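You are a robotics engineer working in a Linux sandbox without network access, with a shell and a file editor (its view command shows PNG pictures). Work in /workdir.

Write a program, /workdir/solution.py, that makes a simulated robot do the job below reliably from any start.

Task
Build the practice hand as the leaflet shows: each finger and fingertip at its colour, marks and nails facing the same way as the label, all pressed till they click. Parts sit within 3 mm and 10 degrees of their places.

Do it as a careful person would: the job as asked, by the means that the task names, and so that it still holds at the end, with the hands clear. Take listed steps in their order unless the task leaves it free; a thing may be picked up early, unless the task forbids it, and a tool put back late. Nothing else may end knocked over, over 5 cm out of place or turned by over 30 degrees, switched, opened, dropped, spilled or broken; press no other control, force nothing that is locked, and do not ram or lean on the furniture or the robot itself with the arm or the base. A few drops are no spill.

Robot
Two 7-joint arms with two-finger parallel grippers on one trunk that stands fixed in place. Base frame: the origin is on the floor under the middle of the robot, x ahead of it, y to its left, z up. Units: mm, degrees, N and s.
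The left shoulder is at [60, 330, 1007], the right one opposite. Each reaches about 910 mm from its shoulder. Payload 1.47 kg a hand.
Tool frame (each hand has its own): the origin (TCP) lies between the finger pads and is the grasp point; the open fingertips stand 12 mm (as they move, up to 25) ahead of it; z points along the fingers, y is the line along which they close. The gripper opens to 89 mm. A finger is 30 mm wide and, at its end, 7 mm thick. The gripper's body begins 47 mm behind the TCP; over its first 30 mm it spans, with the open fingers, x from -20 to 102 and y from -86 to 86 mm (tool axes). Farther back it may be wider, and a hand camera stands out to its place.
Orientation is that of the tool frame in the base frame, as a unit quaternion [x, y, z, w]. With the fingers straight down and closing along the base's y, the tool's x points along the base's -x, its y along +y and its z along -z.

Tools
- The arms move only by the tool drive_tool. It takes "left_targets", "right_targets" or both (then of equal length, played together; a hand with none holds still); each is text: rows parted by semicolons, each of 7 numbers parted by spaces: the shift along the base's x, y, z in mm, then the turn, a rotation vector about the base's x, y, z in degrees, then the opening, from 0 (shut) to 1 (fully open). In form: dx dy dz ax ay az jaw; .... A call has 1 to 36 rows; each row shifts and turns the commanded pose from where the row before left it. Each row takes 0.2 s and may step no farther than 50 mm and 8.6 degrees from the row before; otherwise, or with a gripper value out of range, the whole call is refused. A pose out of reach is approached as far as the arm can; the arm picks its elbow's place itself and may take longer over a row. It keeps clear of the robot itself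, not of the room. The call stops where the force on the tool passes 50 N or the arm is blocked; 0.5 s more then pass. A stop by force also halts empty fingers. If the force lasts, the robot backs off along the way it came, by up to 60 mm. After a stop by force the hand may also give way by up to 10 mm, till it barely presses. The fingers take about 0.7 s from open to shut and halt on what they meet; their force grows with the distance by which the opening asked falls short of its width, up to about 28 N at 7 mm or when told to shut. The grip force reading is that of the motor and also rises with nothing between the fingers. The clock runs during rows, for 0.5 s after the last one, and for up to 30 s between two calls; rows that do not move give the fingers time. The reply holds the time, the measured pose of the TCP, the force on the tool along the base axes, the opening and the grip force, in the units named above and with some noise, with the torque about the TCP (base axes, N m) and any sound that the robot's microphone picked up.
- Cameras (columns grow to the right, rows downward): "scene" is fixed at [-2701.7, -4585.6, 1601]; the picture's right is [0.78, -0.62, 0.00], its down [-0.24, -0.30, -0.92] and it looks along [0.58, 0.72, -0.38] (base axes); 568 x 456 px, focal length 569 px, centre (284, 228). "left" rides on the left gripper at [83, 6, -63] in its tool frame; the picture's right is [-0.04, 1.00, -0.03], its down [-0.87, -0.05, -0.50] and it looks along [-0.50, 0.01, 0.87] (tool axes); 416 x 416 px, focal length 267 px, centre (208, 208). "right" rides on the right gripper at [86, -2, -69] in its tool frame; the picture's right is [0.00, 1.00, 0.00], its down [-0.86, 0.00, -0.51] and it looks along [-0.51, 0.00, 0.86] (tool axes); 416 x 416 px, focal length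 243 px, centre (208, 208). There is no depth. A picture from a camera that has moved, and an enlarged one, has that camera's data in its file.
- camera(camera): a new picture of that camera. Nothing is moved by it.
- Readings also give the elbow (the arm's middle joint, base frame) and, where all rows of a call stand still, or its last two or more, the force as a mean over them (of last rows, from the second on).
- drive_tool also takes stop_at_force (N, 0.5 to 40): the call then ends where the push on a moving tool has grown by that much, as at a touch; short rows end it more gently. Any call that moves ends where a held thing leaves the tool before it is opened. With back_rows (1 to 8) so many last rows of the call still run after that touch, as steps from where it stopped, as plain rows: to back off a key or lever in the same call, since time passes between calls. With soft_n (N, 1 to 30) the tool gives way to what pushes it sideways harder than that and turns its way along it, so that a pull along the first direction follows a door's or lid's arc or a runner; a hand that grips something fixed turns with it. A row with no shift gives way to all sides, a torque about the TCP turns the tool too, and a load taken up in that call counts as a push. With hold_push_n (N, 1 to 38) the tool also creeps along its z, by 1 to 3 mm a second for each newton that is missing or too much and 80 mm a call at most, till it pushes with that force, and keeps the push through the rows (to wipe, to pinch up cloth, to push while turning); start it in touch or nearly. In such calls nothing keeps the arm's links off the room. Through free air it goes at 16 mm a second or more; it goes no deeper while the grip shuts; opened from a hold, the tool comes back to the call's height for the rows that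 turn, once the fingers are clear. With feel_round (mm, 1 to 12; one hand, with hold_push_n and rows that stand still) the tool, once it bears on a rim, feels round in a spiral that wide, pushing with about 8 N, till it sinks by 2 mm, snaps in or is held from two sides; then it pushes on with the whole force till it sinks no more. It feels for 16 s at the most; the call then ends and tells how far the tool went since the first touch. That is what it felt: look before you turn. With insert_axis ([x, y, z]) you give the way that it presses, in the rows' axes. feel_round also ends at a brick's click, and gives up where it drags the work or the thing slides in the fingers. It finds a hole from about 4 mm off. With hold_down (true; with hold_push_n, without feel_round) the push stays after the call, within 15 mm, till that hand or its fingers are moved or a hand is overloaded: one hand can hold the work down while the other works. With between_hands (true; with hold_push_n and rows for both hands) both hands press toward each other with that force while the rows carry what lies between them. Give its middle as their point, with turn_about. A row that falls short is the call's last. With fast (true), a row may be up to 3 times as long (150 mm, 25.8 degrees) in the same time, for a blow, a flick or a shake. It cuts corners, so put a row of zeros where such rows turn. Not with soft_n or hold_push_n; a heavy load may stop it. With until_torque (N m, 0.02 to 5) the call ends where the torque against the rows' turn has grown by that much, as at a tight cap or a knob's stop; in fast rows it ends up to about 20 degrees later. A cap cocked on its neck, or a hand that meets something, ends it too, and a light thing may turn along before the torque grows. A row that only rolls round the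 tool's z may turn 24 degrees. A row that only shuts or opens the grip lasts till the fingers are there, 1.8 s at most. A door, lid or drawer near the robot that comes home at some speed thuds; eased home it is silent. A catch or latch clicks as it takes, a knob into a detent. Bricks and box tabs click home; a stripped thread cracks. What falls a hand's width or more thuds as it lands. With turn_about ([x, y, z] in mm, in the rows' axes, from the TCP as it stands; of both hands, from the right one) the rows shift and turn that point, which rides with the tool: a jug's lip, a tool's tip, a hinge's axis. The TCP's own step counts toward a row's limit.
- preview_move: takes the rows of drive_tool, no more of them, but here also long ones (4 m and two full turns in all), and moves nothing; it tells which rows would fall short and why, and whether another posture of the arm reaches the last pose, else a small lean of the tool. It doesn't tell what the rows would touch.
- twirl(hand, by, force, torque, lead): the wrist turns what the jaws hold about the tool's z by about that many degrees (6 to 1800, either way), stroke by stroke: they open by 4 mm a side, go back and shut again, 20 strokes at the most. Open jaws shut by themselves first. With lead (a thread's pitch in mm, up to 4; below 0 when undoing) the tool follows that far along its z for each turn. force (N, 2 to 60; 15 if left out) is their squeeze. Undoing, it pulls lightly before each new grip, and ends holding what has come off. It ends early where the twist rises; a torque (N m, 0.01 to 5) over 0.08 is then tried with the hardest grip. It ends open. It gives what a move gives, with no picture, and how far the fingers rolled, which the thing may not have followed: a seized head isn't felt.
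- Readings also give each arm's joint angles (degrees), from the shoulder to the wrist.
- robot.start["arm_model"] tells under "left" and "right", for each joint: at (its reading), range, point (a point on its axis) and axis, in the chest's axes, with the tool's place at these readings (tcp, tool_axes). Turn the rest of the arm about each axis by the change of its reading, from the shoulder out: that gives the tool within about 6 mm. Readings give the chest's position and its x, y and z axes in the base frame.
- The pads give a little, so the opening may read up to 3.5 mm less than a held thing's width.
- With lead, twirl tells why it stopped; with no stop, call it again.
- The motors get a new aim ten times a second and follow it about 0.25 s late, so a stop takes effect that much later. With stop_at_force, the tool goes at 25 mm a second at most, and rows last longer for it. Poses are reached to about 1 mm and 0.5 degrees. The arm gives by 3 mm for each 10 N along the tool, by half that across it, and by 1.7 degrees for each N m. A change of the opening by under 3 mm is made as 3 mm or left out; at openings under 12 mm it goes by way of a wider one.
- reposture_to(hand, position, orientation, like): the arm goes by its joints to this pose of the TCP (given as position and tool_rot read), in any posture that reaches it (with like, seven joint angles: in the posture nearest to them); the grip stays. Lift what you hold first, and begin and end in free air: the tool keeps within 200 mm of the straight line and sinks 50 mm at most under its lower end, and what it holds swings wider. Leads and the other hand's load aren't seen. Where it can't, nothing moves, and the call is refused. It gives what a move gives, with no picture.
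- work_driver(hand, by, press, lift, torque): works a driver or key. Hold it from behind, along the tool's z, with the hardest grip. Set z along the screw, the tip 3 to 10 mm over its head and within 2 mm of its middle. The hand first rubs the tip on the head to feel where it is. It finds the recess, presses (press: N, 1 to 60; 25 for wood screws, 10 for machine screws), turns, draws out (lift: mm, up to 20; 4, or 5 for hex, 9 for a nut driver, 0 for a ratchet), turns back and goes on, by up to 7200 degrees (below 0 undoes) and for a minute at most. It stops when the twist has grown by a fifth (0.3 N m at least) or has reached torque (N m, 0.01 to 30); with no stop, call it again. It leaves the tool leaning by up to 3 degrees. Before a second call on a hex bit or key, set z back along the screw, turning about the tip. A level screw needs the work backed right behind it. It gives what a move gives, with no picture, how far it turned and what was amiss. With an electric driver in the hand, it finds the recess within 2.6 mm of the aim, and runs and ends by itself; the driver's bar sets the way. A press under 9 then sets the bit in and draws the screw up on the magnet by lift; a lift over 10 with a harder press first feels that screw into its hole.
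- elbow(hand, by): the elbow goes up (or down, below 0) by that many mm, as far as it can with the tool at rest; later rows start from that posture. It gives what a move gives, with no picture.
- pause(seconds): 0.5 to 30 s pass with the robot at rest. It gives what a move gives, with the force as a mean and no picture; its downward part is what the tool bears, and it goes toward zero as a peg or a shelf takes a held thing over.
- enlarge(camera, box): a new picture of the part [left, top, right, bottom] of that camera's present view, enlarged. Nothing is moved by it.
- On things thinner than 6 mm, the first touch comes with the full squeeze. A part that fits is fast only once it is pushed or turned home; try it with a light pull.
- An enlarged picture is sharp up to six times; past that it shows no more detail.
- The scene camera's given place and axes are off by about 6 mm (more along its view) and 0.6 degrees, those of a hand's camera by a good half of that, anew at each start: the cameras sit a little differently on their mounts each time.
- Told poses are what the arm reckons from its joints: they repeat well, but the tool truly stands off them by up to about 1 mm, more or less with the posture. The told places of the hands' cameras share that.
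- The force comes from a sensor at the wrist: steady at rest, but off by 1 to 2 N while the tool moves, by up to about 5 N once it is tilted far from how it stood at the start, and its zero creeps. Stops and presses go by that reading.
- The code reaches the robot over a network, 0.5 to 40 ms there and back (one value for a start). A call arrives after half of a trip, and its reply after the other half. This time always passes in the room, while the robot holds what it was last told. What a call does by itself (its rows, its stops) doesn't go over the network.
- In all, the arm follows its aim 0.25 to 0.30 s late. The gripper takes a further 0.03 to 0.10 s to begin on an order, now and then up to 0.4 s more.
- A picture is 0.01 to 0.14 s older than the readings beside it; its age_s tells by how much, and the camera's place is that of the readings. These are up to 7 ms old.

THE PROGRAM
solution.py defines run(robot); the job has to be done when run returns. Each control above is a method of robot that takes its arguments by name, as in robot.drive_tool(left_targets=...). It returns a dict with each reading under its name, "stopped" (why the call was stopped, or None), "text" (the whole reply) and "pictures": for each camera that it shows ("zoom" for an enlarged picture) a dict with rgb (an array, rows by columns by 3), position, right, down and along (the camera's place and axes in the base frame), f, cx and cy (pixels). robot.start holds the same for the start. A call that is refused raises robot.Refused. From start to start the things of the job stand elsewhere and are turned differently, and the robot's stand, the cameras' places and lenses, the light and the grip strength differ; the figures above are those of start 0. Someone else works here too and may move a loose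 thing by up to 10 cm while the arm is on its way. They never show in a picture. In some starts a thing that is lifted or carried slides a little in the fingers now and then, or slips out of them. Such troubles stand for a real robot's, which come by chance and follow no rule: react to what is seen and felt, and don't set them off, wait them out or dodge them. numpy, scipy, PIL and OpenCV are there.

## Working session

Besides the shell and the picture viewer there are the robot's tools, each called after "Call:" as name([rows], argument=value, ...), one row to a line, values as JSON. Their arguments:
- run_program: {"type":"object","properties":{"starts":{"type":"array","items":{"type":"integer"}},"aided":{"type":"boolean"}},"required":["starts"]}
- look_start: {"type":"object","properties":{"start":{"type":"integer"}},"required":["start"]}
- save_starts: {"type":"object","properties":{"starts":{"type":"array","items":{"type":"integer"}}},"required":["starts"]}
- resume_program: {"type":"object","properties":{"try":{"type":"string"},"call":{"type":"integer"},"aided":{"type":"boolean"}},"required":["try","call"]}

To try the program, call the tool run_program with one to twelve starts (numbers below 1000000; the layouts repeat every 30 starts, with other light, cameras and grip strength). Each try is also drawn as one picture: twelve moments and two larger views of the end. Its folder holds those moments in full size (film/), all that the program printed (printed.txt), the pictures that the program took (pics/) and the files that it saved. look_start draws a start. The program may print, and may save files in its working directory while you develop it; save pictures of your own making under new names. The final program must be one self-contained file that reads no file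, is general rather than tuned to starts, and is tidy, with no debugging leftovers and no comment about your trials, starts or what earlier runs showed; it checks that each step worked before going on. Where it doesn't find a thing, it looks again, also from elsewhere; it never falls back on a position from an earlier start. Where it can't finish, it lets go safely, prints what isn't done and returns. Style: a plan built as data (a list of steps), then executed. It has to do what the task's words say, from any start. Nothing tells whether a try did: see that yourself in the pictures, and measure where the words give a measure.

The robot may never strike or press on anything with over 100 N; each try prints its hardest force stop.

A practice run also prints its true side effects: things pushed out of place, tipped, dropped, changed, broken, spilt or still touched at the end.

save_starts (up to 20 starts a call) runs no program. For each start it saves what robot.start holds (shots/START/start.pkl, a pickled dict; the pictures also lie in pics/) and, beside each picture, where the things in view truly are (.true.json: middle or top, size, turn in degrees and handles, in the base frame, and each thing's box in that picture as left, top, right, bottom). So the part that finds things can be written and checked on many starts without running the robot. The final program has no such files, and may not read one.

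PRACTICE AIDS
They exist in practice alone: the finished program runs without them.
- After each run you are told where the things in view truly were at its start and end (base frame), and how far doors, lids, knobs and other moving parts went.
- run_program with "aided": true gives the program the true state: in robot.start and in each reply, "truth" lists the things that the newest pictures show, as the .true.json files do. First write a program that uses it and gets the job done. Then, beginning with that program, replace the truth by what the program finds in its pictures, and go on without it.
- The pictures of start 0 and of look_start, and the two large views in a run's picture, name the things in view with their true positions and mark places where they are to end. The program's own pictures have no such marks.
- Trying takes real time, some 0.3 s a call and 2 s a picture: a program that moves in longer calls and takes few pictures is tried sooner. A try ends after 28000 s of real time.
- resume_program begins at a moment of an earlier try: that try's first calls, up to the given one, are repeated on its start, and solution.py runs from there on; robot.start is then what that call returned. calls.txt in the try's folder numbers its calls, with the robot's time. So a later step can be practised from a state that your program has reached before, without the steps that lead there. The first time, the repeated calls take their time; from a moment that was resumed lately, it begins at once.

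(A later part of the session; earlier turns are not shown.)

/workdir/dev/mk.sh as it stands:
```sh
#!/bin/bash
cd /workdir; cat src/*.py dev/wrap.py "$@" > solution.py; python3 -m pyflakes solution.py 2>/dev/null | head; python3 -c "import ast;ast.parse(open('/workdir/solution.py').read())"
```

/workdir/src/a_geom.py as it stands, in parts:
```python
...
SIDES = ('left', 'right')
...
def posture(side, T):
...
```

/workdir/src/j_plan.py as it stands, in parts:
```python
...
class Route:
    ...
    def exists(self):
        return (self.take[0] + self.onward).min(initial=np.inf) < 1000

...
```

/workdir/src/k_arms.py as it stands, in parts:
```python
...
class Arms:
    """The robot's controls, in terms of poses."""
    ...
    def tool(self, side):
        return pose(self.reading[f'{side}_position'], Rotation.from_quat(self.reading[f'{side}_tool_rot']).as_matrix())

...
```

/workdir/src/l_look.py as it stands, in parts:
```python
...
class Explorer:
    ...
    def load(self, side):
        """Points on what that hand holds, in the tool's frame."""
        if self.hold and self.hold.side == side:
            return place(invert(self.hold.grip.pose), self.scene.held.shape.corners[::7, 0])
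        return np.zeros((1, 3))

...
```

```bash
cd /workdir && cat src/h_scene.py src/i_room.py && dev/mk.sh
```

```text
# ---------------------------------------------------------------- what is where

FOUND, CONFIRMED = 0.4, 0.3
CLUTTER_STEP, CLUTTER_TOP = 5, 280


def cells(points):
    """Row and column of each point in the zone's maps of square millimetres."""
    at = np.clip(points[..., :2] - ZONE[0] + 0.5, 0, ZONE[1] - ZONE[0] - 1).astype(int)
    return at[..., 0], at[..., 1]


def disc(radius):
    return (norm(lattice(*[range(-int(radius), int(radius) + 1)] * 2)) <= radius).reshape(-1, 2 * int(radius) + 1).astype(np.uint8)


def heights_of(triangles, floor):
    """A map of the zone with the height of whatever is uppermost."""
    heights, tops = np.full((ZONE[1] - ZONE[0]).astype(int), floor, np.float32), triangles[..., 2].max(1)
    corners = np.rint(16 * (triangles[..., :2] - ZONE[0])[..., ::-1]).astype(np.int32, order='C')
    for k in np.argsort(tops):
        cv2.fillConvexPoly(heights, corners[k], max(float(tops[k]), floor), shift=4)
    return heights


class Scene:
    """The table, the known things on it, and the height of all else that stands there."""

    def __init__(self, table):
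        self.table, self.things = table, kit()
        self.grid = zone_grid(CLUTTER_STEP, 0)
        self.clutter = np.full(self.grid.shape[:2], CLUTTER_TOP, np.float32)
        self.bare = np.zeros(self.grid.shape[:2])
        self.inland = self.held = None

    def known(self, but=()):
        return [thing for thing in self.things.values() if thing.pose is not None and thing not in (*but, self.held)]

    def whole(self):
        """The stand and all that is fitted to it, as one thing."""
        stand = self.things['stand']
        return replace(stand, shape=Shape([(material, place(invert(stand.pose) @ part.pose, triangles))
                                           for part in self.members(stand) for material, triangles in part.shape.patches]))

    def members(self, thing):
        return [other for other in self.things.values() if other.fitted] if thing.kind == 'stand' else [thing]

    def put(self, thing, T):
        self.things[thing.name].pose = T
        for part in self.members(thing)[1:]:
            part.pose = part.home

    def ground(self, points):
        """The height of the table, a board or the stand's foot under these points."""
        height = np.full(points.shape[:-1], self.table)
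        for thing in self.known():
            if thing.kind == 'board':
                local = (points - thing.pose[:3, 3]) @ thing.pose[:3, :2]
                height[np.all(abs(local) < thing.shape.high[:2], -1)] = self.table + BOARD_THICKNESS
            elif thing.kind == 'stand':
                height[norm((points - thing.pose[:3, 3])[..., :2]) < FOOT_RADIUS - 2] = self.table + FOOT_HEIGHT
        return height

    def at_hand(self, points, near=None):
        """Whether these points lie over the part of the table that the arms reach, and near that point if one is given."""
        return (self.inland[cells(points)] > -25) & (reach_to(points) < 840) & (near is None or norm(points - near) < 170)

    def gap(self, thing, poses):
        points = place(poses, thing.hull)
        return (points[..., 2] - (self.table if thing.flat else self.ground(points))).min(-1)

    def depths(self, view, things):
        layers = [render(view, thing.shape, thing.pose)[1] + 5 * (thing.kind == 'board')
                  for thing in things if view.glimpses(thing.middle, thing.shape.radius)]
        return np.min(layers + [np.full(view.size[::-1], NOTHING)], 0)

    def cover(self, view, but):
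        """For each pixel, how deep the nearest of the gripper's fingers and the other things lies."""
        hand = render(view, boxes_shape(finger_boxes(view.opening)), view.tool)[1]
        others = self.known(but) + ([] if self.held in but else view.load)
        return np.minimum(cv2.erode(hand, disc(view.f / 160)), self.depths(view, others))

    def covers(self, thing, views):
        return [self.cover(view, self.members(thing)) for view in views]

    def settle(self, thing, T, views, covers, leeway=None, frame=np.eye(3), trust=0):
        """The best pose near T, and its score. The more T is trusted, the better a farther or turned pose has to be."""
        leeway = leeway or ((12, 12, 1, 0.1, 0.1, 10) if thing.flat else (8, 8, 2, 15, 15, 20))
        wide = 3 + thing.shape.radius / 18
        narrow = (wide / 3, 1.2, 0.7)
        fits = [fit(thing.shape, T, views, covers, leeway, frame, reaches) for reaches in (narrow, (wide, wide, wide / 2, *narrow))]
        if thing.round or not trust:
            turned = fits[1][0] @ spun(range(30, 360, 30) if thing.round else [180])
            rivals = sorted(turned, key=lambda T: -agreement(thing, T, views, covers))[:max(1, 6 // max(len(views), 1)**2)]
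            fits += [fit(thing.shape, rival, views, covers, leeway, frame, (wide / 2, *narrow)) for rival in rivals]
        scores = np.array([(agreement(thing, T, views, covers) + support) / 2 for T, support in fits])
        best = np.argmax(scores - trust * np.minimum(np.arange(len(fits)), 2))
        return fits[best][0], scores[best]

    def search(self, thing, views, near=None):
        """The likeliest pose of a resting thing in these views, anywhere or near a point, and its score."""
        solids = [other for other in self.known(self.members(thing)) if not other.flat]
        covers = self.covers(thing, views)
        free = [cover * (self.depths(view, solids) >= NOTHING) for view, cover in zip(views, covers)]

        def worth(poses):
            total, most = evidence(thing.shape, poses, views, free)
            return total / (most + 1.5 * thing.shape.radius**2) - 0.3 * np.log1p((self.gap(thing, poses) / 15)**2)

        poses, found = guesses(thing, views, free, self, near), [(None, -1)]
        poses = climb(thing, poses, worth) if len(poses) else poses
        while len(poses) and len(found) < 5 and (len(found) == 1 or worth(poses[:1])[0] > 0.1):
            middles = point(poses, thing.shape.middle)
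            showing = [k for k, view in enumerate(views) if view.glimpses(middles[0], thing.shape.radius)]
            found.append(self.settle(thing, poses[0], [views[k] for k in showing], [covers[k] for k in showing]))
            poses = poses[norm(place(poses, thing.hull) - place(poses[0], thing.hull)).mean(1) > 0.3 * thing.shape.radius]
        return max(found, key=lambda pair: pair[1])

    def accept(self, thing, T, score, least):
        if score > least:
            self.put(thing, T)
            outline = cv2.dilate(heights_of(place(T, thing.shape.corners), 0), disc(12))
            self.clutter[outline[::CLUTTER_STEP, ::CLUTTER_STEP] > 0] = 0
        return score > least

    def find(self, thing, views, near=None):
        """Notes where these views show the thing, and tells whether they do."""
        return self.accept(thing, *self.search(thing, views, near), CONFIRMED if thing.flat else FOUND)

    def confirm(self, thing, views, least=CONFIRMED):
        """Refines the thing's pose, and tells whether it is still about where it was."""
        return self.accept(thing, *self.settle(thing, thing.pose, views, self.covers(thing, views), trust=0.015), least)

    def refine(self, whole, base, views):
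        """Refines the pose of a whole that has not moved, and then that of the base, which is a part of it."""
        self.put(whole, fit(whole.shape, self.things[whole.name].pose, views, self.covers(whole, views), (3, 3, 1, 0.3, 0.3, 3),
                            reaches=(2.5, 1.5, 0.9, 0.6))[0])
        if not base.flat:
            base.pose = fit(base.shape, base.pose, views[:1], self.covers(base, views[:1]), (0.6, 0.6, 0.4, 0.5, 0.5, 1.5),
                            reaches=(1.5, 0.9, 0.6), slip=1e-4)[0]

    def take_in(self, views):
        """Finds the table's edge, the big things and the clutter in the first, wide views."""
        for view in views:
            self.carve(view)
        self.find_table_edge()
        for name in 'rack', 'stand':
            self.find(self.things[name], views)
        if self.find(self.things['palm'], views):
            self.find(self.things['palm board'], views, self.things['palm'].middle)
        for view in views:
            self.carve(view)

    def note_clutter(self, centre):
        here = norm((self.grid - centre)[..., :2]) < 15
        self.clutter[here] = np.maximum(self.clutter[here], 30)

    def carve(self, view):
        """Clears the clutter map wherever the view looks through to the table or to a known thing."""
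        pixels = lattice(*map(range, view.size)).reshape(*view.size, 2).swapaxes(0, 1)
        depth = (view.on_level(pixels, self.table) - view.eye) @ view.camera[:3, 2]
        hand = self.cover(view, self.known()) < NOTHING
        bare = cv2.blur(view.share[..., MATERIALS.index('table')], window(view, self.table, 7).shape) > 150
        plain = bare & ~hand
        for thing in self.known():
            face, near = render(view, thing.shape, thing.pose)
            front = (face >= 0) & (near < depth)
            plain[front], bare[front], depth[front] = True, False, near[front]
        plain = cv2.morphologyEx(plain.astype(np.uint8), cv2.MORPH_CLOSE, window(view, self.table, 7))
        depth = np.where((plain > 0) & ~hand, depth, 0).astype(np.float32)
        for height in range(0, CLUTTER_TOP, 8):
            points = self.grid + (self.table + height) * UP
            ahead = (points - view.eye) @ view.camera[:3, 2]
            clear = (ahead > 20) & (sample(depth, view.project(points)) > ahead - 8)
            self.clutter[clear] = np.minimum(self.clutter[clear], height)
        self.bare += sample(np.where(bare, 1, plain - 1.0).astype(np.float32) * ~hand, view.project(self.grid + self.table * UP))

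    def find_table_edge(self):
        """Notes, for each place in the zone, how far it lies behind the table's front edge."""
        votes, best = np.sign(self.bare).ravel(), []
        for direction in heading(np.arange(-40.0, 41)):
            along = self.grid.reshape(-1, 3) @ direction
            order = np.argsort(-along)
            behind = np.cumsum(np.where(votes > 0, 1, 0.4 * votes)[order])
            best.append((behind.max(), along[order][behind.argmax()], direction))
        _, edge, direction = max(best, key=lambda entry: entry[0])
        self.inland = (zone_grid(1, 0) @ direction - edge).astype(np.float32)
        self.clutter[self.grid @ direction < edge + 12] = 0

    def relief(self, but=()):
        """A map of the height of everything on the table, but for those things."""
        things = self.known(but)
        triangles = [place(thing.pose, thing.shape.corners) for thing in things]
        triangles += [place(thing.pose, PALM_POST.corners) for thing in things if thing.name == 'palm board']
        heights = heights_of(np.concatenate(triangles), self.table)
        clutter = cv2.morphologyEx(cv2.medianBlur(self.clutter, 3), cv2.MORPH_CLOSE, disc(2.5))
        clutter = cv2.resize(clutter, heights.shape[::-1], interpolation=cv2.INTER_NEAREST)
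        return np.maximum(heights, self.table + clutter, dtype=np.float32)


# ---------------------------------------------------------------- room for the arm

# The gripper's body, its neck, the block at its back and the camera, as boxes in the tool's frame.
BODY = np.array([((-20, -50, -78), (30, 50, -47)), ((-38, -48, -170), (40, 48, -79)), ((-60, -18, -122), (-38, 18, -80)),
                 ((30, -24, -100), (102, 28, -52)), ((102, -24, -96), (110, 28, -64))])


def hull_points(boxes, step):
    """Points on the boxes' faces, but for the faces that look along y, which always stand upright."""
    points = []
    for low, high in boxes:
        grid = lattice(*(np.linspace(a, b, int(np.ceil((b - a) / step)) + 1) for a, b in zip(low, high)))
        points.append(grid[((grid == low) | (grid == high))[:, ::2].any(1)])
    return np.concatenate(points).astype(np.float32)


@cache
def gripper_points(width, opening):
    """Points on the gripper as it moves between two openings, in groups by the gap that they keep sideways."""
    shut, wide = finger_boxes(width), finger_boxes(opening)
    shut[:, 0, 1], shut[:, 1, 1] = np.minimum(shut, wide)[:, 0, 1], np.maximum(shut, wide)[:, 1, 1]
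    return [(hull_points(BODY, 14), 7), (hull_points(shut[4:], 8), 4), (hull_points(shut[:4], 4), 1)]


class Room:
    """The free space above a map of heights."""

    def __init__(self, relief):
        self.relief, self.grown = relief, {}

    def above(self, points, gap):
        """How far each set of points lies above all that is within that gap of it."""
        if gap not in self.grown:
            self.grown[gap] = cv2.dilate(self.relief, disc(gap) if gap < 10 else np.ones((2 * gap, 2 * gap), np.uint8))
        return (points[..., 2] - self.grown[gap][cells(points)]).min(-1)

    def headroom(self, tools, width, opening, more=0):
        """How far the gripper could sink from each of these poses."""
        return np.min([self.above(place(tools, points), gap + more) - gap // 4
                       for points, gap in gripper_points(round(width), round(opening))], 0)

    def arm_headroom(self, side, tools):
        arm = posture(side, tools)
        forearm = arm.wrist[:, None] - arm.forearm[:, None] * np.arange(0, 250, 60)[:, None]
        points = np.concatenate([place(tools, lattice([0], [0], (-200, -247, -290))), forearm], 1)
        return np.minimum(self.above(points, 26) - 55, self.above(points, 48) - 38)

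    def widest(self, T, width):
        """The opening with which to go round something of that width at this pose."""
        least = min(self.headroom(T, width, width + 5), 1) - 0.3
        return next(min(width + more, FULL_OPENING) for more in (16, 12, 9, 7, 5)
                    if more == 5 or self.headroom(T, width, min(width + 2 * more - 5, 110)) >= least)

    def way(self, side, stops, opening, load):
        """Tool poses through these stops, raised so that the gripper and its load pass over everything."""
        path = np.concatenate([stops[:1]] + [glide(side, A, B, 24) for A, B in zip(stops, stops[1:])])
        spare = np.min([self.headroom(path, *opening, 11), self.above(place(path, load), 14),
                        self.arm_headroom(side, path) + 10], 0)
        z = path[:, 2, 3] + np.maximum(14 - spare, 0)
        for _ in range(len(z)**2):
            z[1:-1] = np.maximum(z[1:-1], (z[:-2] + z[2:]) / 2)
        path[:, 2, 3] = z
        return path
```

Call:
run_program(starts=[61,60,40,45,49,41], aided=true)

```text
start 61: the program ran to its end; ended at 622 s after 246 calls; force stops 0; side effects: none; picture: runs/026_start61/film.png
truly, at the start (base frame, mm): practice hand stand middle [607.0, 75.0, 785.0], turned -157.0 degrees; plastic palm middle [572.0, 364.0, 784.0], turned -26.0 degrees; plastic thumb middle [515.0, -56.0, 776.0], turned 49.0 degrees; plastic index finger middle [657.0, -77.0, 776.0], turned -9.0 degrees; plastic long finger middle [643.0, -268.0, 809.0], turned -85.0 degrees; plastic ring finger middle [630.0, -119.0, 806.0], turned -92.0 degrees; plastic little finger middle [664.0, -154.0, 776.0], turned -151.0 degrees; red fingertip middle [583.0, -125.0, 776.0], turned 158.0 degrees; yellow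 fingertip middle [577.0, -291.0, 776.0], turned -130.0 degrees; teal fingertip middle [608.0, -264.0, 776.0], turned 124.0 degrees; purple fingertip middle [594.0, -85.0, 776.0], turned -1.0 degrees; pink fingertip middle [475.0, -227.0, 770.0], turned -177.0 degrees; pink parts board middle [594.0, -172.0, 771.0], turned -85.0 degrees; cotton pad middle [774.0, -314.0, 765.0], its own corners [[739.0, -292.0, 765.0], [749.0, -341.0, 765.0], [810.0, -336.0, 765.0], [799.0, -287.0, 765.0]], 100% lying open; cotton pad middle [774.0, -245.0, 765.0], its own corners [[743.0, -217.0, 765.0], [744.0, -266.0, 765.0], [805.0, -273.0, 765.0], [803.0, -223.0, 765.0]], 100% lying open; instrument tray middle [722.0, -483.0, 777.0], turned -36.0 degrees
truly, at the end (base frame, mm): practice hand stand middle [607.0, 75.0, 785.0], turned -156.0 degrees; plastic palm middle [622.0, 81.0, 842.0], turned -157.0 degrees; plastic thumb middle [546.0, 171.0, 770.0], turned -92.0 degrees; plastic index finger middle [639.0, 88.0, 921.0], turned -157.0 degrees; plastic long finger middle [618.0, 79.0, 926.0], turned -155.0 degrees; plastic ring finger middle [630.0, -119.0, 806.0], turned -92.0 degrees; plastic little finger middle [664.0, -154.0, 777.0], turned -151.0 degrees; red fingertip middle [583.0, -125.0, 776.0], turned 158.0 degrees; teal fingertip middle [608.0, -264.0, 776.0], turned 124.0 degrees; purple fingertip middle [594.0, -85.0, 776.0], turned -2.0 degrees; pink fingertip middle [475.0, -227.0, 770.0], turned -177.0 degrees; practice hand leaflet middle [580.0, 650.0, 894.0], turned -90.0 degrees
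truly, parts that move: acetone pump slides from 0 (shut) to 8 (open) mm: -0 at the start, -0 to -0 on the way, -0 at the end
red finger: the right arm did not get there (None)
red finger: the right arm did not get there (None)
red finger: the right arm did not get there (None)
red finger: the right arm did not get there (None)
red finger: the right arm did not get there (None)
red finger: the right arm did not get there (None)
red finger: the right arm did not get there (None)
red finger: the right arm did not get there (None)
red finger: the right arm did not get there (None)
red finger: the right arm did not get there (None)
red finger: the right arm did not get there (None)
red finger: the right arm did not get there (None)
red finger: the right arm did not get there (None)
red finger: the right arm did not get there (None)
red finger: the right arm did not get there (None)
red finger: the right arm did not get there (None)
red finger: the right arm did not get there (None)
red finger: the right arm did not get there (None)
Stopped: the red finger would not go home. Not done: fit part red finger, fit part pink finger, fit part purple finger, fit part teal tip, fit part yellow tip, fit part red tip, fit part pink tip, fit part purple tip, put stand back, inspect
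real 683s cpu 149s

start 60: the program ran to its end; ended at 2036 s after 810 calls; force stops 0; side effects: none; picture: runs/026_start60/film.png
truly, at the start (base frame, mm): practice hand stand middle [629.0, 219.0, 780.0], turned 90.0 degrees; plastic palm middle [688.0, 431.0, 779.0], turned -30.0 degrees; plastic thumb middle [564.0, 17.0, 771.0], turned -12.0 degrees; plastic index finger middle [645.0, 23.0, 771.0], turned -11.0 degrees; plastic long finger middle [658.0, -174.0, 803.0], turned -78.0 degrees; plastic ring finger middle [673.0, -19.0, 801.0], turned -80.0 degrees; plastic little finger middle [636.0, -43.0, 771.0], turned 144.0 degrees; red fingertip middle [599.0, -85.0, 780.0], turned 99.0 degrees; yellow fingertip middle [607.0, 4.0, 771.0], turned 18.0 degrees; teal fingertip middle [566.0, -137.0, 771.0], turned -15.0 degrees; purple fingertip middle [587.0, -102.0, 771.0], turned 153.0 degrees; pink fingertip middle [576.0, -47.0, 780.0], turned 83.0 degrees; pink parts board middle [636.0, -71.0, 766.0], turned -88.0 degrees
truly, at the end (base frame, mm): practice hand stand middle [630.0, 218.0, 780.0], turned 91.0 degrees; plastic palm middle [630.0, 203.0, 837.0], turned 90.0 degrees; plastic thumb middle [631.0, 151.0, 864.0], turned 91.0 degrees; plastic index finger middle [630.0, 184.0, 916.0], turned 90.0 degrees; plastic long finger middle [630.0, 207.0, 921.0], turned 91.0 degrees; plastic ring finger middle [630.0, 230.0, 918.0], turned 90.0 degrees; plastic little finger middle [630.0, 253.0, 911.0], turned 87.0 degrees; red fingertip middle [631.0, 151.0, 901.0], turned 89.0 degrees; yellow fingertip middle [631.0, 184.0, 961.0], turned 90.0 degrees; teal fingertip middle [630.0, 207.0, 970.0], turned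 89.0 degrees; purple fingertip middle [630.0, 231.0, 965.0], turned 92.0 degrees; pink fingertip middle [630.0, 253.0, 950.0], turned 88.0 degrees
yellow finger: there was no room to take it
purple finger: it has shifted in the grip
teal tip: the teal tip is no longer in the grip
yellow tip: it has shifted in the grip
real 1946s cpu 417s

start 40: the program ran to its end; ended at 2029 s after 807 calls; force stops 1, the hardest at 50 N; side effects: none; picture: runs/026_start40/film.png
truly, at the start (base frame, mm): practice hand stand middle [711.0, 72.0, 792.0], turned -80.0 degrees; plastic palm middle [736.0, 368.0, 791.0], turned 15.0 degrees; plastic thumb middle [635.0, -180.0, 783.0], turned 108.0 degrees; plastic index finger middle [691.0, -72.0, 811.0], turned -89.0 degrees; plastic long finger middle [695.0, -272.0, 816.0], turned 91.0 degrees; plastic ring finger middle [692.0, -122.0, 813.0], turned -98.0 degrees; plastic little finger middle [787.0, -111.0, 777.0], turned 32.0 degrees; red fingertip middle [596.0, -90.0, 783.0], turned 127.0 degrees; yellow fingertip middle [600.0, -305.0, 783.0], turned 11.0 degrees; teal fingertip middle [648.0, -91.0, 783.0], turned 137.0 degrees; purple fingertip middle [539.0, -248.0, 777.0], turned 57.0 degrees; pink fingertip middle [565.0, -179.0, 783.0], turned -114.0 degrees
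truly, at the end (base frame, mm): practice hand stand middle [695.0, 79.0, 792.0], turned -80.0 degrees; plastic palm middle [692.0, 95.0, 849.0], turned -81.0 degrees; plastic thumb middle [684.0, 145.0, 876.0], turned -81.0 degrees; plastic index finger middle [690.0, 113.0, 928.0], turned -81.0 degrees; plastic long finger middle [693.0, 91.0, 933.0], turned -82.0 degrees; plastic ring finger middle [697.0, 68.0, 930.0], turned -81.0 degrees; plastic little finger middle [700.0, 45.0, 923.0], turned -83.0 degrees; red fingertip middle [684.0, 146.0, 913.0], turned -83.0 degrees; yellow fingertip middle [689.0, 113.0, 973.0], turned -82.0 degrees; teal fingertip middle [693.0, 91.0, 982.0], turned -82.0 degrees; purple fingertip middle [696.0, 68.0, 977.0], turned -81.0 degrees; pink fingertip middle [700.0, 45.0, 962.0], turned -80.0 degrees
truly, parts that move: acetone pump slides from 0 (shut) to 8 (open) mm: -0 at the start, -0 to -0 on the way, -0 at the end
palm: the palm is no longer in the grip
teal tip: the teal tip is no longer in the grip
yellow tip: it has shifted in the grip
purple tip: the purple tip is no longer in the grip
real 1819s cpu 335s

start 45: the program ran to its end; ended at 1212 s after 461 calls; force stops 0; side effects: gel brush was pushed out of place; gel brush was pushed out of place; picture: runs/026_start45/film.png
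truly, at the start (base frame, mm): practice hand stand middle [695.0, 114.0, 789.0], turned 165.0 degrees; plastic palm middle [644.0, 419.0, 789.0], turned -53.0 degrees; plastic thumb middle [779.0, -83.0, 775.0], turned 145.0 degrees; plastic index finger middle [720.0, -14.0, 781.0], turned -3.0 degrees; plastic long finger middle [703.0, -229.0, 813.0], turned 93.0 degrees; plastic ring finger middle [696.0, -79.0, 811.0], turned -87.0 degrees; plastic little finger middle [734.0, -159.0, 781.0], turned -140.0 degrees; red fingertip middle [617.0, -22.0, 780.0], turned 54.0 degrees; yellow fingertip middle [654.0, -204.0, 780.0], turned 62.0 degrees; teal fingertip middle [585.0, -130.0, 780.0], turned -83.0 degrees; purple fingertip middle [607.0, -201.0, 790.0], turned 96.0 degrees; pink fingertip middle [631.0, -58.0, 780.0], turned 123.0 degrees; pink parts board middle [658.0, -131.0, 776.0], turned -87.0 degrees; grey parts board middle [690.0, 359.0, 775.0], turned -98.0 degrees
truly, at the end (base frame, mm): practice hand stand middle [627.0, 156.0, 789.0], turned 169.0 degrees; plastic palm middle [745.0, 39.0, 784.0], turned 87.0 degrees; plastic index finger middle [793.0, -53.0, 775.0], turned -41.0 degrees; plastic ring finger middle [687.0, -87.0, 814.0], turned -84.0 degrees; plastic little finger middle [734.0, -159.0, 781.0], turned -140.0 degrees; red fingertip middle [617.0, -22.0, 780.0], turned 54.0 degrees; teal fingertip middle [585.0, -130.0, 780.0], turned -83.0 degrees; pink fingertip middle [631.0, -58.0, 780.0], turned 123.0 degrees
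truly, parts that move: acetone pump slides from 0 (shut) to 8 (open) mm: -0 at the start, -0 to -0 on the way, -0 at the end
palm: there was no room to take it
palm: it has shifted in the grip
palm: it has shifted in the grip
palm: there was no room to take it
palm: there was no room to take it
palm: the palm is no longer in the grip
Stopped: the palm would not go home. Not done: fit part palm, fit part teal finger, fit part yellow finger, fit part red finger, fit part pink finger, fit part purple finger, fit part teal tip, fit part yellow tip, fit part red tip, fit part pink tip, fit part purple tip, put stand back, inspect
real 1014s cpu 138s

start 49: the program ran to its end; ended at 962 s after 398 calls; force stops 0; side effects: none; picture: runs/026_start49/film.png
truly, at the start (base frame, mm): practice hand stand middle [720.0, 101.0, 777.0], turned -83.0 degrees; plastic palm middle [748.0, 227.0, 816.0], turned 167.0 degrees; plastic thumb middle [633.0, -317.0, 763.0], turned -98.0 degrees; plastic index finger middle [764.0, -17.0, 766.0], turned 48.0 degrees; plastic long finger middle [710.0, -215.0, 801.0], turned 86.0 degrees; plastic ring finger middle [708.0, -65.0, 798.0], turned 91.0 degrees; plastic little finger middle [680.0, -169.0, 768.0], turned 164.0 degrees; red fingertip middle [635.0, -177.0, 768.0], turned -115.0 degrees; yellow fingertip middle [681.0, -84.0, 768.0], turned 168.0 degrees; teal fingertip middle [595.0, -77.0, 768.0], turned -119.0 degrees; purple fingertip middle [597.0, -208.0, 768.0], turned 178.0 degrees; pink fingertip middle [669.0, -31.0, 768.0], turned 62.0 degrees; pink parts board middle [669.0, -116.0, 763.0], turned -89.0 degrees
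truly, at the end (base frame, mm): practice hand stand middle [675.0, 118.0, 777.0], turned -85.0 degrees; plastic palm middle [674.0, 134.0, 834.0], turned -85.0 degrees; plastic thumb middle [670.0, 185.0, 861.0], turned -86.0 degrees; plastic index finger middle [673.0, 153.0, 913.0], turned -86.0 degrees; plastic long finger middle [675.0, 130.0, 918.0], turned -87.0 degrees; plastic ring finger middle [708.0, -65.0, 798.0], turned 91.0 degrees; plastic little finger middle [678.0, 84.0, 908.0], turned -87.0 degrees; red fingertip middle [635.0, -178.0, 768.0], turned -115.0 degrees; yellow fingertip middle [681.0, -84.0, 768.0], turned 168.0 degrees; teal fingertip middle [595.0, -77.0, 768.0], turned -119.0 degrees; purple fingertip middle [596.0, -208.0, 768.0], turned 178.0 degrees; pink fingertip middle [669.0, -31.0, 768.0], turned 62.0 degrees; pink parts board middle [669.0, -116.0, 763.0], turned -89.0 degrees; gel brush middle [823.0, 1.0, 758.0], turned -96.0 degrees; gel brush middle [857.0, -16.0, 758.0], turned -96.0 degrees; gel brush middle [891.0, -20.0, 758.0], turned -97.0 degrees
truly, parts that move: acetone pump slides from 0 (shut) to 8 (open) mm: -0 at the start, -0 to -0 on the way, -0 at the end
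pink finger: there was no room to take it
purple finger: the right arm did not get there (None)
purple finger: the right arm did not get there (None)
purple finger: the right arm did not get there (None)
purple finger: the right arm did not get there (None)
purple finger: the right arm did not get there (None)
purple finger: the right arm did not get there (None)
purple finger: the right arm did not get there (None)
purple finger: the grip missed it
purple finger: the right arm did not get there (None)
purple finger: the right arm did not get there (None)
purple finger: the right arm did not get there (None)
purple finger: the right arm did not get there (None)
purple finger: the grip missed it
purple finger: the right arm did not get there (None)
purple finger: the right arm did not get there (None)
purple finger: the right arm did not get there (None)
purple finger: the right arm did not get there (None)
purple finger: the grip missed it
purple finger: the grip missed it
purple finger: the grip missed it
Stopped: the purple finger would not go home. Not done: fit part purple finger, fit part teal tip, fit part yellow tip, fit part red tip, fit part pink tip, fit part purple tip, put stand back, inspect
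real 892s cpu 166s

start 41: the program ran to its end; ended at 1566 s after 589 calls; force stops 0; side effects: gel brush was pushed out of place; picture: runs/026_start41/film.png
truly, at the start (base frame, mm): practice hand stand middle [514.0, 237.0, 773.0], turned -88.0 degrees; plastic palm middle [527.0, 455.0, 812.0], turned 87.0 degrees; plastic thumb middle [663.0, -15.0, 765.0], turned -9.0 degrees; plastic index finger middle [541.0, 108.0, 765.0], turned 17.0 degrees; plastic long finger middle [654.0, -85.0, 797.0], turned -70.0 degrees; plastic ring finger middle [603.0, 57.0, 795.0], turned 117.0 degrees; plastic little finger middle [585.0, -30.0, 765.0], turned -39.0 degrees; red fingertip middle [502.0, 35.0, 774.0], turned 111.0 degrees; yellow fingertip middle [527.0, -135.0, 761.0], turned -127.0 degrees; teal fingertip middle [496.0, 101.0, 764.0], turned 62.0 degrees; purple fingertip middle [538.0, -72.0, 764.0], turned 14.0 degrees; pink fingertip middle [557.0, 5.0, 774.0], turned 123.0 degrees; pink parts board middle [583.0, -4.0, 760.0], turned -70.0 degrees; grey parts board middle [562.0, 474.0, 759.0], turned -55.0 degrees; gel brush middle [692.0, 122.0, 755.0], turned -68.0 degrees; instrument tray middle [760.0, -241.0, 765.0], turned -68.0 degrees
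truly, at the end (base frame, mm): practice hand stand middle [505.0, 246.0, 773.0], turned -96.0 degrees; plastic palm middle [506.0, 261.0, 830.0], turned -96.0 degrees; plastic thumb middle [512.0, 312.0, 858.0], turned -99.0 degrees; plastic index finger middle [508.0, 280.0, 910.0], turned -98.0 degrees; plastic long finger middle [506.0, 257.0, 914.0], turned -96.0 degrees; plastic ring finger middle [503.0, 234.0, 912.0], turned -96.0 degrees; plastic little finger middle [501.0, 211.0, 904.0], turned -97.0 degrees; red fingertip middle [512.0, 313.0, 895.0], turned -100.0 degrees; yellow fingertip middle [508.0, 280.0, 954.0], turned -98.0 degrees; teal fingertip middle [505.0, 257.0, 963.0], turned -96.0 degrees; purple fingertip middle [503.0, 234.0, 958.0], turned -96.0 degrees; pink fingertip middle [500.0, 211.0, 943.0], turned -97.0 degrees; grey parts board middle [562.0, 474.0, 759.0], turned -55.0 degrees
truly, parts that move: acetone pump slides from 0 (shut) to 8 (open) mm: -0 at the start, -0 to -0 on the way, -0 at the end
purple finger: the purple finger is no longer in the grip
red tip: it did not click
red tip: the stand has moved
real 1499s cpu 271s
```

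```bash
cd /workdir && grep -n "PART red finger" runs/026_start61/log.txt; awk '/PART red finger/{f=1} f' runs/026_start61/log.txt | head -50 | cut -c1-220
```

```text
121:  411 c160 PART red finger
  411 c160 PART red finger
  411 c160  grip left w17 lean 1 twist 2 padend [-6.3 -1.5 16.5] total 15.1
  418 c162   see v43 red finger 0.70  d[-0.3  0.5 -0.8] r[-0.3  1.5 -0.5] err[-1  0 -1]
  418 c162  grip left w17 lean 0 twist 2 padend [-6.3 -1.6 16.5] total 15.1
  424 c164   jaw 33 -> 33.2 F [ 0.2 -0.1 -0.1]
  428 c165   feel -1.5 {'beyond': np.float64(5.47646436575865)} off [ 0.3 -0.4 -1.5] F [0.2 0.1 0.1]
  430 c167   jaw 0 -> 17.2 F [ 0.4 -0.6 -0.2]
  430 c168   inhand v44 0.62 d[ 0.3 -0.2  0.2] r[-0.1 -1.  -1. ] err[-1  0  0]
  434 c170  next spot [552.7 183.4 769.9] z[-50 -87   0] yaw-30 lean 2 twist -101 cam high
  440 c172   inhand v45 0.61 d[ 0.1 -0.   0.1] r[ 0.1  0.1 -0.4] err[ 0  0 -1]
  444 c173   feel 0.4 {'beyond': 8, 'slow': 10} off [ 0.3 -0.1  0.4] F [ 0.  -0.1  0.3]
  446 c174   jaw 33 -> 32.8 F [ 0.3 -0.4  0. ]
  447 c175  grip right w17 lean 53 twist 14 padend [ 5.3  1.3 10.5] total 11.3
  470 c180   see v46 red finger 0.65  d[-0.  -0.2 -0.9] r[-0.1  0.1 -1. ] err[1 1 0]
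  470 c180  grip right w17 lean 53 twist 14 padend [ 5.3  1.4 10.5] total 11.3
  475 c182   jaw 26 -> 25.6 F [0.1 0.2 0.2]
  478 c183   feel -1.6 {'beyond': np.float64(5.219161291971446)} off [ 0.6  0.5 -1.6] F [ 0.  -0.2  0.6]
  481 c185   jaw 0 -> 17.2 F [0.3 0.1 0.3]
  481 c186   inhand v47 0.47 d[ 0.2 -0.1  0. ] r[ 0.2 -0.7 -2.5] err[1 1 0]
  485 c188  next spot [560.4 170.  769.9] z[-100    0    0] yaw-90 lean 53 twist -46 cam high
  492 c190   inhand v48 0.54 d[-0.2 -0.   0. ] r[-0.1  0.1  3.1] err[ 0  0 -1]
  496 c191   feel -0.1 {'beyond': 8, 'slow': 10} off [ 0.2 -0.3 -0.1] F [0.4 0.  0.7]
  497 c192   jaw 33 -> 33.2 F [ 0.5  0.2 -0.3]
  498 c193  grip right w17 lean 53 twist -47 padend [ 5.3  1.4 14.5] total 11.3
  502 c195   see v49 red finger 0.67  d[-0.1  0.1 -0.2] r[ 0.4  0.2 -0.8] err[1 0 0]
  502 c195  grip right w17 lean 53 twist -47 padend [ 5.3  1.5 14.5] total 11.3
  507 c197   jaw 33 -> 33.2 F [ 0.2  0.1 -0.1]
  511 c198   feel -1.8 {'beyond': np.float64(5.468862595535086)} off [-0.2  0.3 -1.8] F [ 0.3 -0.1  0.8]
  514 c200   jaw 0 -> 16.8 F [ 0.3 -0.1 -0.1]
  514 c201   inhand v50 0.55 d[ 0.1 -0.   0.7] r[ 0.  -0.4  1.1] err[ 1  0 -1]
  517 c203  next rack [ 633.  -168.4  779.4] z[  0   0 100] yaw-85 lean 38 twist -84 cam low
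  517 c204    ! ['right hand out of reach, approached as far as the arm can: row 22 (row 22: the arm is stretched; short by 17.0 mm and 5.0 degrees)']
  525 c204 SETBACK the right arm did not get there (None)
  527 c205  next rack [ 633.  -168.4  779.4] z[  0   0 100] yaw-85 lean 38 twist -84 cam low
  527 c206    ! ['right hand out of reach, approached as far as the arm can: row 3 (row 3: the arm is stretched; short by 24.0 mm and 6.0 degrees)']
  530 c206 SETBACK the right arm did not get there (None)
  532 c207  next rack [ 633.  -168.4  779.4] z[  0   0 100] yaw-85 lean 38 twist -84 cam low
  532 c208    ! ['right hand out of reach, approached as far as the arm can: row 3 (row 3: joint 6 at its end (1 is at the shoulder); short by 19.0 mm and 4.0 degrees)']
  536 c208 SETBACK the right arm did not get there (None)
  536 c209    ! ['right hand out of reach, approached as far as the arm can: row 3 (row 3: joint 6 at its end (1 is at the shoulder); short by 4.0 mm and 0.0 degrees)']
  537 c209  next rack [ 633.  -168.4  779.4] z[  0   0 100] yaw-85 lean 38 twist -84 cam low
  537 c210    ! ['right hand out of reach, approached as far as the arm can: row 3 (row 3: joint 6 at its end (1 is at the shoulder); short by 18.0 mm and 4.0 degrees)']
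  540 c210 SETBACK the right arm did not get there (None)
  540 c211    ! ['right hand out of reach, approached as far as the arm can: row 4 (row 4: joint 6 at its end (1 is at the shoulder); short by 6.0 mm and 0.0 degrees)']
  541 c211  next rack [ 633.  -168.4  779.4] z[  0   0 100] yaw-85 lean 38 twist -84 cam low
  541 c212    ! ['right hand out of reach, approached as far as the arm can: row 3 (row 3: joint 6 at its end (1 is at the shoulder); short by 20.0 mm and 4.0 degrees)']
  545 c212 SETBACK the right arm did not get there (None)
  545 c213    ! ['right hand out of reach, approached as far as the arm can: row 3 (row 3: joint 6 at its end (1 is at the shoulder); short by 4.0 mm and 0.0 degrees)']
  546 c213  next rack [ 633.  -168.4  779.4] z[  0   0 100] yaw-85 lean 38 twist -84 cam low
  546 c214    ! ['right hand out of reach, approached as far as the arm can: row 3 (row 3: joint 6 at its end (1 is at the shoulder); short by 17.0 mm and 3.0 degrees)']
```

```bash
cd /workdir && cat src/a_geom.py
```

```text
"""Builds the practice hand: palm on the stand, then the fingers, then the fingertips.

Lengths are in mm, angles in degrees, forces in N. Poses are 4 x 4 matrices.
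Every part has its own frame: z runs up along it, and its mark or nail faces -y.
"""
from contextlib import suppress
from copy import copy
from dataclasses import dataclass, replace
from functools import cache
from itertools import chain, combinations, product

import cv2
import numpy as np
from scipy import ndimage
from scipy.optimize import least_squares
from scipy.spatial.transform import Rotation

cv2.setNumThreads(1)
RANDOM = np.random.default_rng(0)


# ---------------------------------------------------------------- geometry

EX, EY, UP = np.eye(3)
TOOL_DOWN = np.diag([1.0, -1.0, -1.0])


def norm(v):
    return np.linalg.norm(v, axis=-1)


def unit(v):
    v = np.asarray(v, float)
    return v / (norm(v)[..., None] + 1e-12)


def heading(degrees):
    a = np.radians(degrees)
    return np.stack([np.cos(a), np.sin(a), np.zeros_like(a)], -1)


def bearing(v):
    return np.degrees(np.arctan2(v[..., 1], v[..., 0]))


def turn(rotvec):
    """The rotation matrix of a rotation vector given in degrees."""
    return Rotation.from_rotvec(np.asarray(rotvec, float), degrees=True).as_matrix()


def rotvec(R):
    return Rotation.from_matrix(R).as_rotvec(degrees=True)


def axes(z, x):
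    """The frame whose z is given and whose x lies as near to the given one as it can."""
    z = unit(z)
    x = unit(x - z * np.sum(z * x, -1, keepdims=True))
    z = np.broadcast_to(z, x.shape)
    return np.stack([x, np.cross(z, x), z], -1)


def pose(p=(0, 0, 0), R=np.eye(3)):
    p, R = np.asarray(p, float), np.asarray(R, float)
    T = np.zeros(np.broadcast_shapes(p.shape[:-1], R.shape[:-2]) + (4, 4))
    T[..., :3, :3], T[..., :3, 3], T[..., 3, 3] = R, p, 1
    return T


def spun(degrees, p=(0, 0, 0)):
    """Poses that are turned about z alone."""
    return pose(p, turn(np.asarray(degrees, float)[..., None] * UP))


def invert(T):
    R = np.swapaxes(T[..., :3, :3], -1, -2)
    return pose(-(R @ T[..., :3, 3:])[..., 0], R)


def place(T, points):
    """Points (n, 3) of a frame, carried by its pose or poses."""
    return np.asarray(points, float) @ np.swapaxes(T[..., :3, :3], -1, -2) + T[..., None, :3, 3]


def point(T, p):
    return place(T, [p])[..., 0, :]


def shifted(T, by):
    return pose(T[..., :3, 3] + by, T[..., :3, :3])


def apart(A, B):
    """Distance and angle between two poses."""
    return norm(A[:3, 3] - B[:3, 3]), norm(rotvec(A[:3, :3].T @ B[:3, :3]))


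def halfway(A, B):
    return pose((A + B)[:3, 3] / 2, A[:3, :3] @ turn(rotvec(A[:3, :3].T @ B[:3, :3]) / 2))


def lattice(*ranges):
    return np.stack(np.meshgrid(*ranges, indexing='ij'), -1).reshape(-1, len(ranges)).astype(float)


# ---------------------------------------------------------------- the arms

SIDES = ('left', 'right')
OTHER = {'left': 'right', 'right': 'left'}
SHOULDER = {'left': np.array([60.0, 330, 1007]), 'right': np.array([60.0, -330, 1007])}
MIRROR = {'left': np.array([-1, 1, -1, 1, -1, 1, -1]), 'right': np.ones(7)}
UPPER_ARM, UPPER_BEND = np.hypot(52.5, 293), np.arctan2(52.5, 293)
FOREARM, FORE_BEND = np.hypot(77.5, 342.5), np.arctan2(77.5, 342.5)
TOOL_LENGTH, WRIST_OFFSET = 247, 76
FULL_OPENING = 89


@dataclass
class Posture:
    """Elbow-up postures for a stack of tool poses."""
    joints: np.ndarray
    spare: np.ndarray
    twist: np.ndarray
    wrist: np.ndarray
    forearm: np.ndarray

    def ease(self):
        """How far each posture is from a stretched arm, a folded one or the last joint's end; below 0 is out."""
        return np.min([self.spare - 2, 2 * (160 - abs(self.twist)), 3 * (160 - self.joints[:, 3])], 0)


def posture(side, T):
    T = T.reshape(-1, 4, 4)
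    x, z = T[:, :3, 0], T[:, :3, 2]
    flange = T[:, :3, 3] - TOOL_LENGTH * z - SHOULDER[side]
    fore = unit(flange * [1, 1, 0]) - 0.3 * UP
    for _ in range(6):
        outward = unit(fore - z * np.sum(fore * z, 1)[:, None])
        wrist = flange - WRIST_OFFSET * outward
        span = np.clip(norm(wrist), 120, UPPER_ARM + FOREARM - 0.01)
        lean = np.arctan2(norm(wrist[:, :2]), wrist[:, 2])
        upper = lean - UPPER_BEND - np.arccos((UPPER_ARM**2 + span**2 - FOREARM**2) / (2 * UPPER_ARM * span))
        lower = lean + FORE_BEND + np.arccos((FOREARM**2 + span**2 - UPPER_ARM**2) / (2 * FOREARM * span))
        radial = unit(wrist * [1, 1, 0])
        fore = radial * np.sin(lower)[:, None] + UP * np.cos(lower)[:, None]

    def angle(a, b, about):
        return np.arctan2(np.sum(np.cross(a, b) * about, 1), np.sum(a * b, 1))

    joints = np.stack([np.arctan2(wrist[:, 1], wrist[:, 0]), upper, 0 * upper, lower - upper,
                       angle(np.cross(UP, radial), np.cross(outward, z), fore),
                       np.arccos(np.clip(np.sum(fore * z, 1), -1, 1)), angle(outward, x, z)], 1)
    return Posture(np.degrees(joints) * MIRROR[side], UPPER_ARM + FOREARM - norm(wrist), twist(side, T),
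                   wrist + SHOULDER[side], fore)


def lean_and_yaw(T):
    """A tool's turn as a yaw about the vertical, followed by a lean from pointing straight down."""
    axis = np.cross(-UP, T[..., :3, 2])
    lean = unit(axis) * np.degrees(np.arctan2(norm(axis), -T[..., 2, 2]))[..., None]
    return lean, bearing((turn(-lean) @ T[..., :3, :3])[..., 0])


def twist(side, T):
    """The tool's yaw against the arm that reaches out to it."""
    return (lean_and_yaw(T)[1] - bearing(T[..., :3, 3] - SHOULDER[side]) + 180) % 360 - 180


def glide(side, A, B, step):
    """Tool poses along the straight line from A to B, rolling the way that the last joint allows."""
    ends = np.array([A, B])
    lean, yaw = lean_and_yaw(ends)[0], twist(side, ends) + bearing(ends[:, :3, 3] - SHOULDER[side])
    ends = np.column_stack([ends[:, :3, 3], lean, yaw])
    change = ends[1] - ends[0]
    count = np.ceil(max(1, norm(change[:3]) / step, (norm(change[3:6]) + abs(change[6])) / 8.2))
    way = ends[0] + np.arange(1, count + 1)[:, None] / count * change
    return pose(way[:, :3], turn(way[:, 3:6]) @ turn(way[:, 6:] * UP) @ TOOL_DOWN)


def reach_to(points):
    """How far out from the nearer shoulder these points lie."""
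    return np.min([norm((points - shoulder)[..., :2]) for shoulder in SHOULDER.values()], 0)


def within_reach(side, T):
    """This tool pose, drawn in toward the shoulder if the arm falls short of it."""
    drawn = shifted(T, np.arange(0, 300, 5)[:, None] * unit((SHOULDER[side] - T[:3, 3]) * [1, 1, 0]))
    return drawn[np.argmax(posture(side, drawn).spare > 2)]


def drawn_in(side, T):
    """An easy pose near this one: higher, nearer the shoulder, and with the tool straight down."""
    out = (T[:3, 3] - SHOULDER[side]) * [1, 1, 0]
    yaw = bearing(out) + np.clip(twist(side, T), -140, 140)
    return pose(T[:3, 3] + unit(out) * (np.clip(norm(out), 450, 620) - norm(out)) + 40 * UP, turn(yaw * UP) @ TOOL_DOWN)
```

```bash
cd /workdir && ls runs/026_start61 | head -30; sed -n 200,208p runs/026_start61/calls.txt | cut -c1-700; python3 - <<'E'
import pickle
d=pickle.load(open('/workdir/shots/0/start.pkl','rb')) if __import__('os').path.exists('/workdir/shots/0/start.pkl') else None
print([ (j['at'],j['range']) for j in d['arm_model']['right']['joints']] if 'joints' in d['arm_model']['right'] else d['arm_model']['right'])
E
```

```text
calls.txt
film
film.png
log.txt
pics
printed.txt
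s_palm.pkl
s_red_finger.pkl
s_teal_finger.pkl
s_yellow_finger.pkl
solution.py
v001.pkl
v002.pkl
v003.pkl
v004.pkl
v005.pkl
v006.pkl
v007.pkl
v008.pkl
v009.pkl
v010.pkl
v011.pkl
v012.pkl
v013.pkl
v014.pkl
v015.pkl
v016.pkl
v017.pkl
v018.pkl
v019.pkl
200 513.5 s drive_tool
201 513.5 s enlarge
202 515.7 s drive_tool
203 517.2 s drive_tool
204 525.0 s drive_tool
205 526.9 s drive_tool
206 530.1 s drive_tool
207 532.0 s drive_tool
208 535.5 s drive_tool
{'at': [64.72, -12.19, -33.84, 112.02, -6.95, 78.35, -147.14], 'range': [[-175.0, 175.0], [-116.0, 118.0], [-175.0, 175.0], [-3.0, 181.0], [-175.0, 175.0], [-95.0, 178.0], [-175.0, 175.0]], 'point': [[60.0, -330.0, 0.0], [60.0, -330.0, 0.0], [33.6, -386.0, 286.4], [78.2, -359.9, 295.6], [378.0, -177.1, 301.1], [378.0, -177.1, 301.1], [441.7, -136.0, 204.0]], 'axis': [[0.0, 0.0, 1.0], [-0.9042, 0.4271, 0.0], [-0.0902, -0.191, 0.9774], [-0.5186, 0.8469, 0.1176], [0.8221, 0.5317, -0.2038], [-0.5432, 0.8396, -0.0008], [-0.0011, -0.0017, -1.0]], 'slides': [False, False, False, False, False, False, False], 'tcp': [441.5, -136.2, 54.2], 'tool_axes': [[-1.0, -0.0008, 0.0011], [-0.0008, 1.0, -0.0017], [-0.0011, -0.0017, -1.0]]}
```

```bash
cd /workdir && cat dev/res.py && cat > /tmp/x.py <<'E'
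def _run(robot):
    a=Arms(robot)
    for s in SIDES: print(s,np.round(a.reading[s+'_joint angles']),posture(s,a.tool(s)).joints.round(), a.tool(s)[:3,3], a.tool(s)[:3,2])
E
dev/mk.sh /tmp/x.py; grep -c . runs/026_start49/log.txt; awk '/PART purple finger/{f=1} f' runs/026_start49/log.txt | head -12 | cut -c1-220
```

```text
def restore(robot,f):
    st=pickle.load(open(f,'rb')); st=st.get('state',st)
    B=Builder.__new__(Builder); A=B.arms=Arms.__new__(Arms); _B[0]=B; _N[1]=st['call']; _N[0]=500
    A.robot,A.reading=_Count(robot),robot.start; A.jaw=dict(st['jaw']); A.mount=st['mount']; A.correction=st['correction']; A.clicks=0
    A.lens={s:View(dict(rgb=np.zeros((416,416,3)),f=f,cx=c[0]+.5,cy=c[1]+.5,position=[0,0,0],along=[0,0,1],right=[1,0,0])) for s,(f,c) in st['lens'].items()}
    if 'left_position' not in A.reading: A.reading=A.robot.pause(seconds=.5)
    S=B.scene=Scene(st['table'])
    for n,(T,f) in st['things'].items(): S.things[n].pose,S.things[n].fitted=T,f
    S.held=st['held'] and S.things[st['held']]; S.clutter=st['clutter'].astype(np.float32)
    a,b,c=st['inland']; g=lattice(*map(range,(ZONE[1]-ZONE[0]).astype(int))).reshape(*(ZONE[1]-ZONE[0]).astype(int),2)
    S.inland=(a+g[...,0]*(b-a)/100+g[...,1]*(c-a)/100).astype(np.float32)
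    B.hold=st['hold'] and Hold(st['hold'][0],Grip(*st['hold'][1:])); B.white=st['white']; B.busy=st['busy']
    return B
321
  825 c317 PART purple finger
  825 c317  grip right w17 lean 10 twist 10 padend [-3.9  6.7 32.5] total 12.8
  825 c318    ! ['right hand out of reach, approached as far as the arm can: row 7 (row 7: joint 4 at its end (1 is at the shoulder); short by 28.0 mm and 2.0 degrees)']
  830 c318 SETBACK the right arm did not get there (None)
  831 c319  grip right w17 lean 10 twist 25 padend [ 0.2 -0.2 32.5] total 13.5
  831 c320    ! ['right hand out of reach, approached as far as the arm can: row 4 (row 4: joint 4 at its end (1 is at the shoulder); short by 20.0 mm and 3.0 degrees)']
  834 c320 SETBACK the right arm did not get there (None)
  835 c321  grip right w17 lean 10 twist -5 padend [ 0.1 -0.2 32.5] total 14.3
  835 c322    ! ['right hand out of reach, approached as far as the arm can: row 4 (row 4: joint 4 at its end (1 is at the shoulder); short by 24.0 mm and 2.0 degrees)']
  837 c322 SETBACK the right arm did not get there (None)
  839 c323  grip right w17 lean 20 twist 10 padend [ 0.5 -0.8 35. ] total 13.7
  839 c324    ! ['right hand out of reach, approached as far as the arm can: row 3 (row 3: joint 4 at its end (1 is at the shoulder); short by 12.0 mm and 1.0 degrees)']
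```

Call:
resume_program(try="026_start61", call=203, aided=true)

```text
start 61: the program ran to its end; ended at 517 s after 0 calls; force stops 0; side effects: ph thumb is still touched; picture: runs/027_start61/film.png
truly, at the start (base frame, mm): practice hand stand middle [607.0, 75.0, 785.0], turned -157.0 degrees; plastic palm middle [572.0, 364.0, 784.0], turned -26.0 degrees; plastic thumb middle [515.0, -56.0, 776.0], turned 49.0 degrees; plastic index finger middle [657.0, -77.0, 776.0], turned -9.0 degrees; plastic long finger middle [643.0, -268.0, 809.0], turned -85.0 degrees; plastic ring finger middle [630.0, -119.0, 806.0], turned -92.0 degrees; plastic little finger middle [664.0, -154.0, 776.0], turned -151.0 degrees; red fingertip middle [583.0, -125.0, 776.0], turned 158.0 degrees; yellow fingertip middle [577.0, -291.0, 776.0], turned -130.0 degrees; teal fingertip middle [608.0, -264.0, 776.0], turned 124.0 degrees; purple fingertip middle [594.0, -85.0, 776.0], turned -1.0 degrees; pink fingertip middle [475.0, -227.0, 770.0], turned -177.0 degrees; pink parts board middle [594.0, -172.0, 771.0], turned -85.0 degrees; cotton pad middle [774.0, -314.0, 765.0], its own corners [[739.0, -292.0, 765.0], [749.0, -341.0, 765.0], [810.0, -336.0, 765.0], [799.0, -287.0, 765.0]], 100% lying open; cotton pad middle [774.0, -245.0, 765.0], its own corners [[743.0, -217.0, 765.0], [744.0, -266.0, 765.0], [805.0, -273.0, 765.0], [803.0, -223.0, 765.0]], 100% lying open; instrument tray middle [722.0, -483.0, 777.0], turned -36.0 degrees
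truly, at the end (base frame, mm): practice hand stand middle [607.0, 75.0, 785.0], turned -156.0 degrees; plastic palm middle [622.0, 81.0, 842.0], turned -157.0 degrees; plastic thumb middle [544.0, 170.0, 810.0], turned -92.0 degrees; plastic index finger middle [639.0, 88.0, 921.0], turned -157.0 degrees; plastic long finger middle [618.0, 79.0, 926.0], turned -155.0 degrees; plastic ring finger middle [630.0, -119.0, 806.0], turned -92.0 degrees; plastic little finger middle [664.0, -154.0, 777.0], turned -151.0 degrees; red fingertip middle [583.0, -125.0, 776.0], turned 158.0 degrees; teal fingertip middle [608.0, -264.0, 776.0], turned 124.0 degrees; purple fingertip middle [594.0, -85.0, 776.0], turned -2.0 degrees; pink fingertip middle [475.0, -227.0, 770.0], turned -177.0 degrees; grey parts board middle [619.0, 306.0, 771.0], turned -87.0 degrees; gel brush middle [731.0, -47.0, 766.0], turned -89.0 degrees; practice nail middle [816.0, 214.0, 773.0], turned -66.0 degrees; gel brush middle [763.0, -32.0, 766.0], turned -89.0 degrees; practice nail middle [831.0, 292.0, 773.0], turned -114.0 degrees
truly, parts that move: acetone pump slides from 0 (shut) to 8 (open) mm: -0 at the start, -0 to -0 on the way, -0 at the end
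Traceback (most recent call last):
  File "solution.py", line 1943, in run
    try: _run(robot)
         ~~~~^^^^^^^
  File "solution.py", line 1947, in _run
    a=Arms(robot)
  File "solution.py", line 1370, in __init__
    self.lens = {side: View(robot.start['pictures'][side]) for side in SIDES}
                            ~~~~~~~~~~~~~~~~~~~~~~~^^^^^^
KeyError: 'left'

real 0s cpu 1s
```

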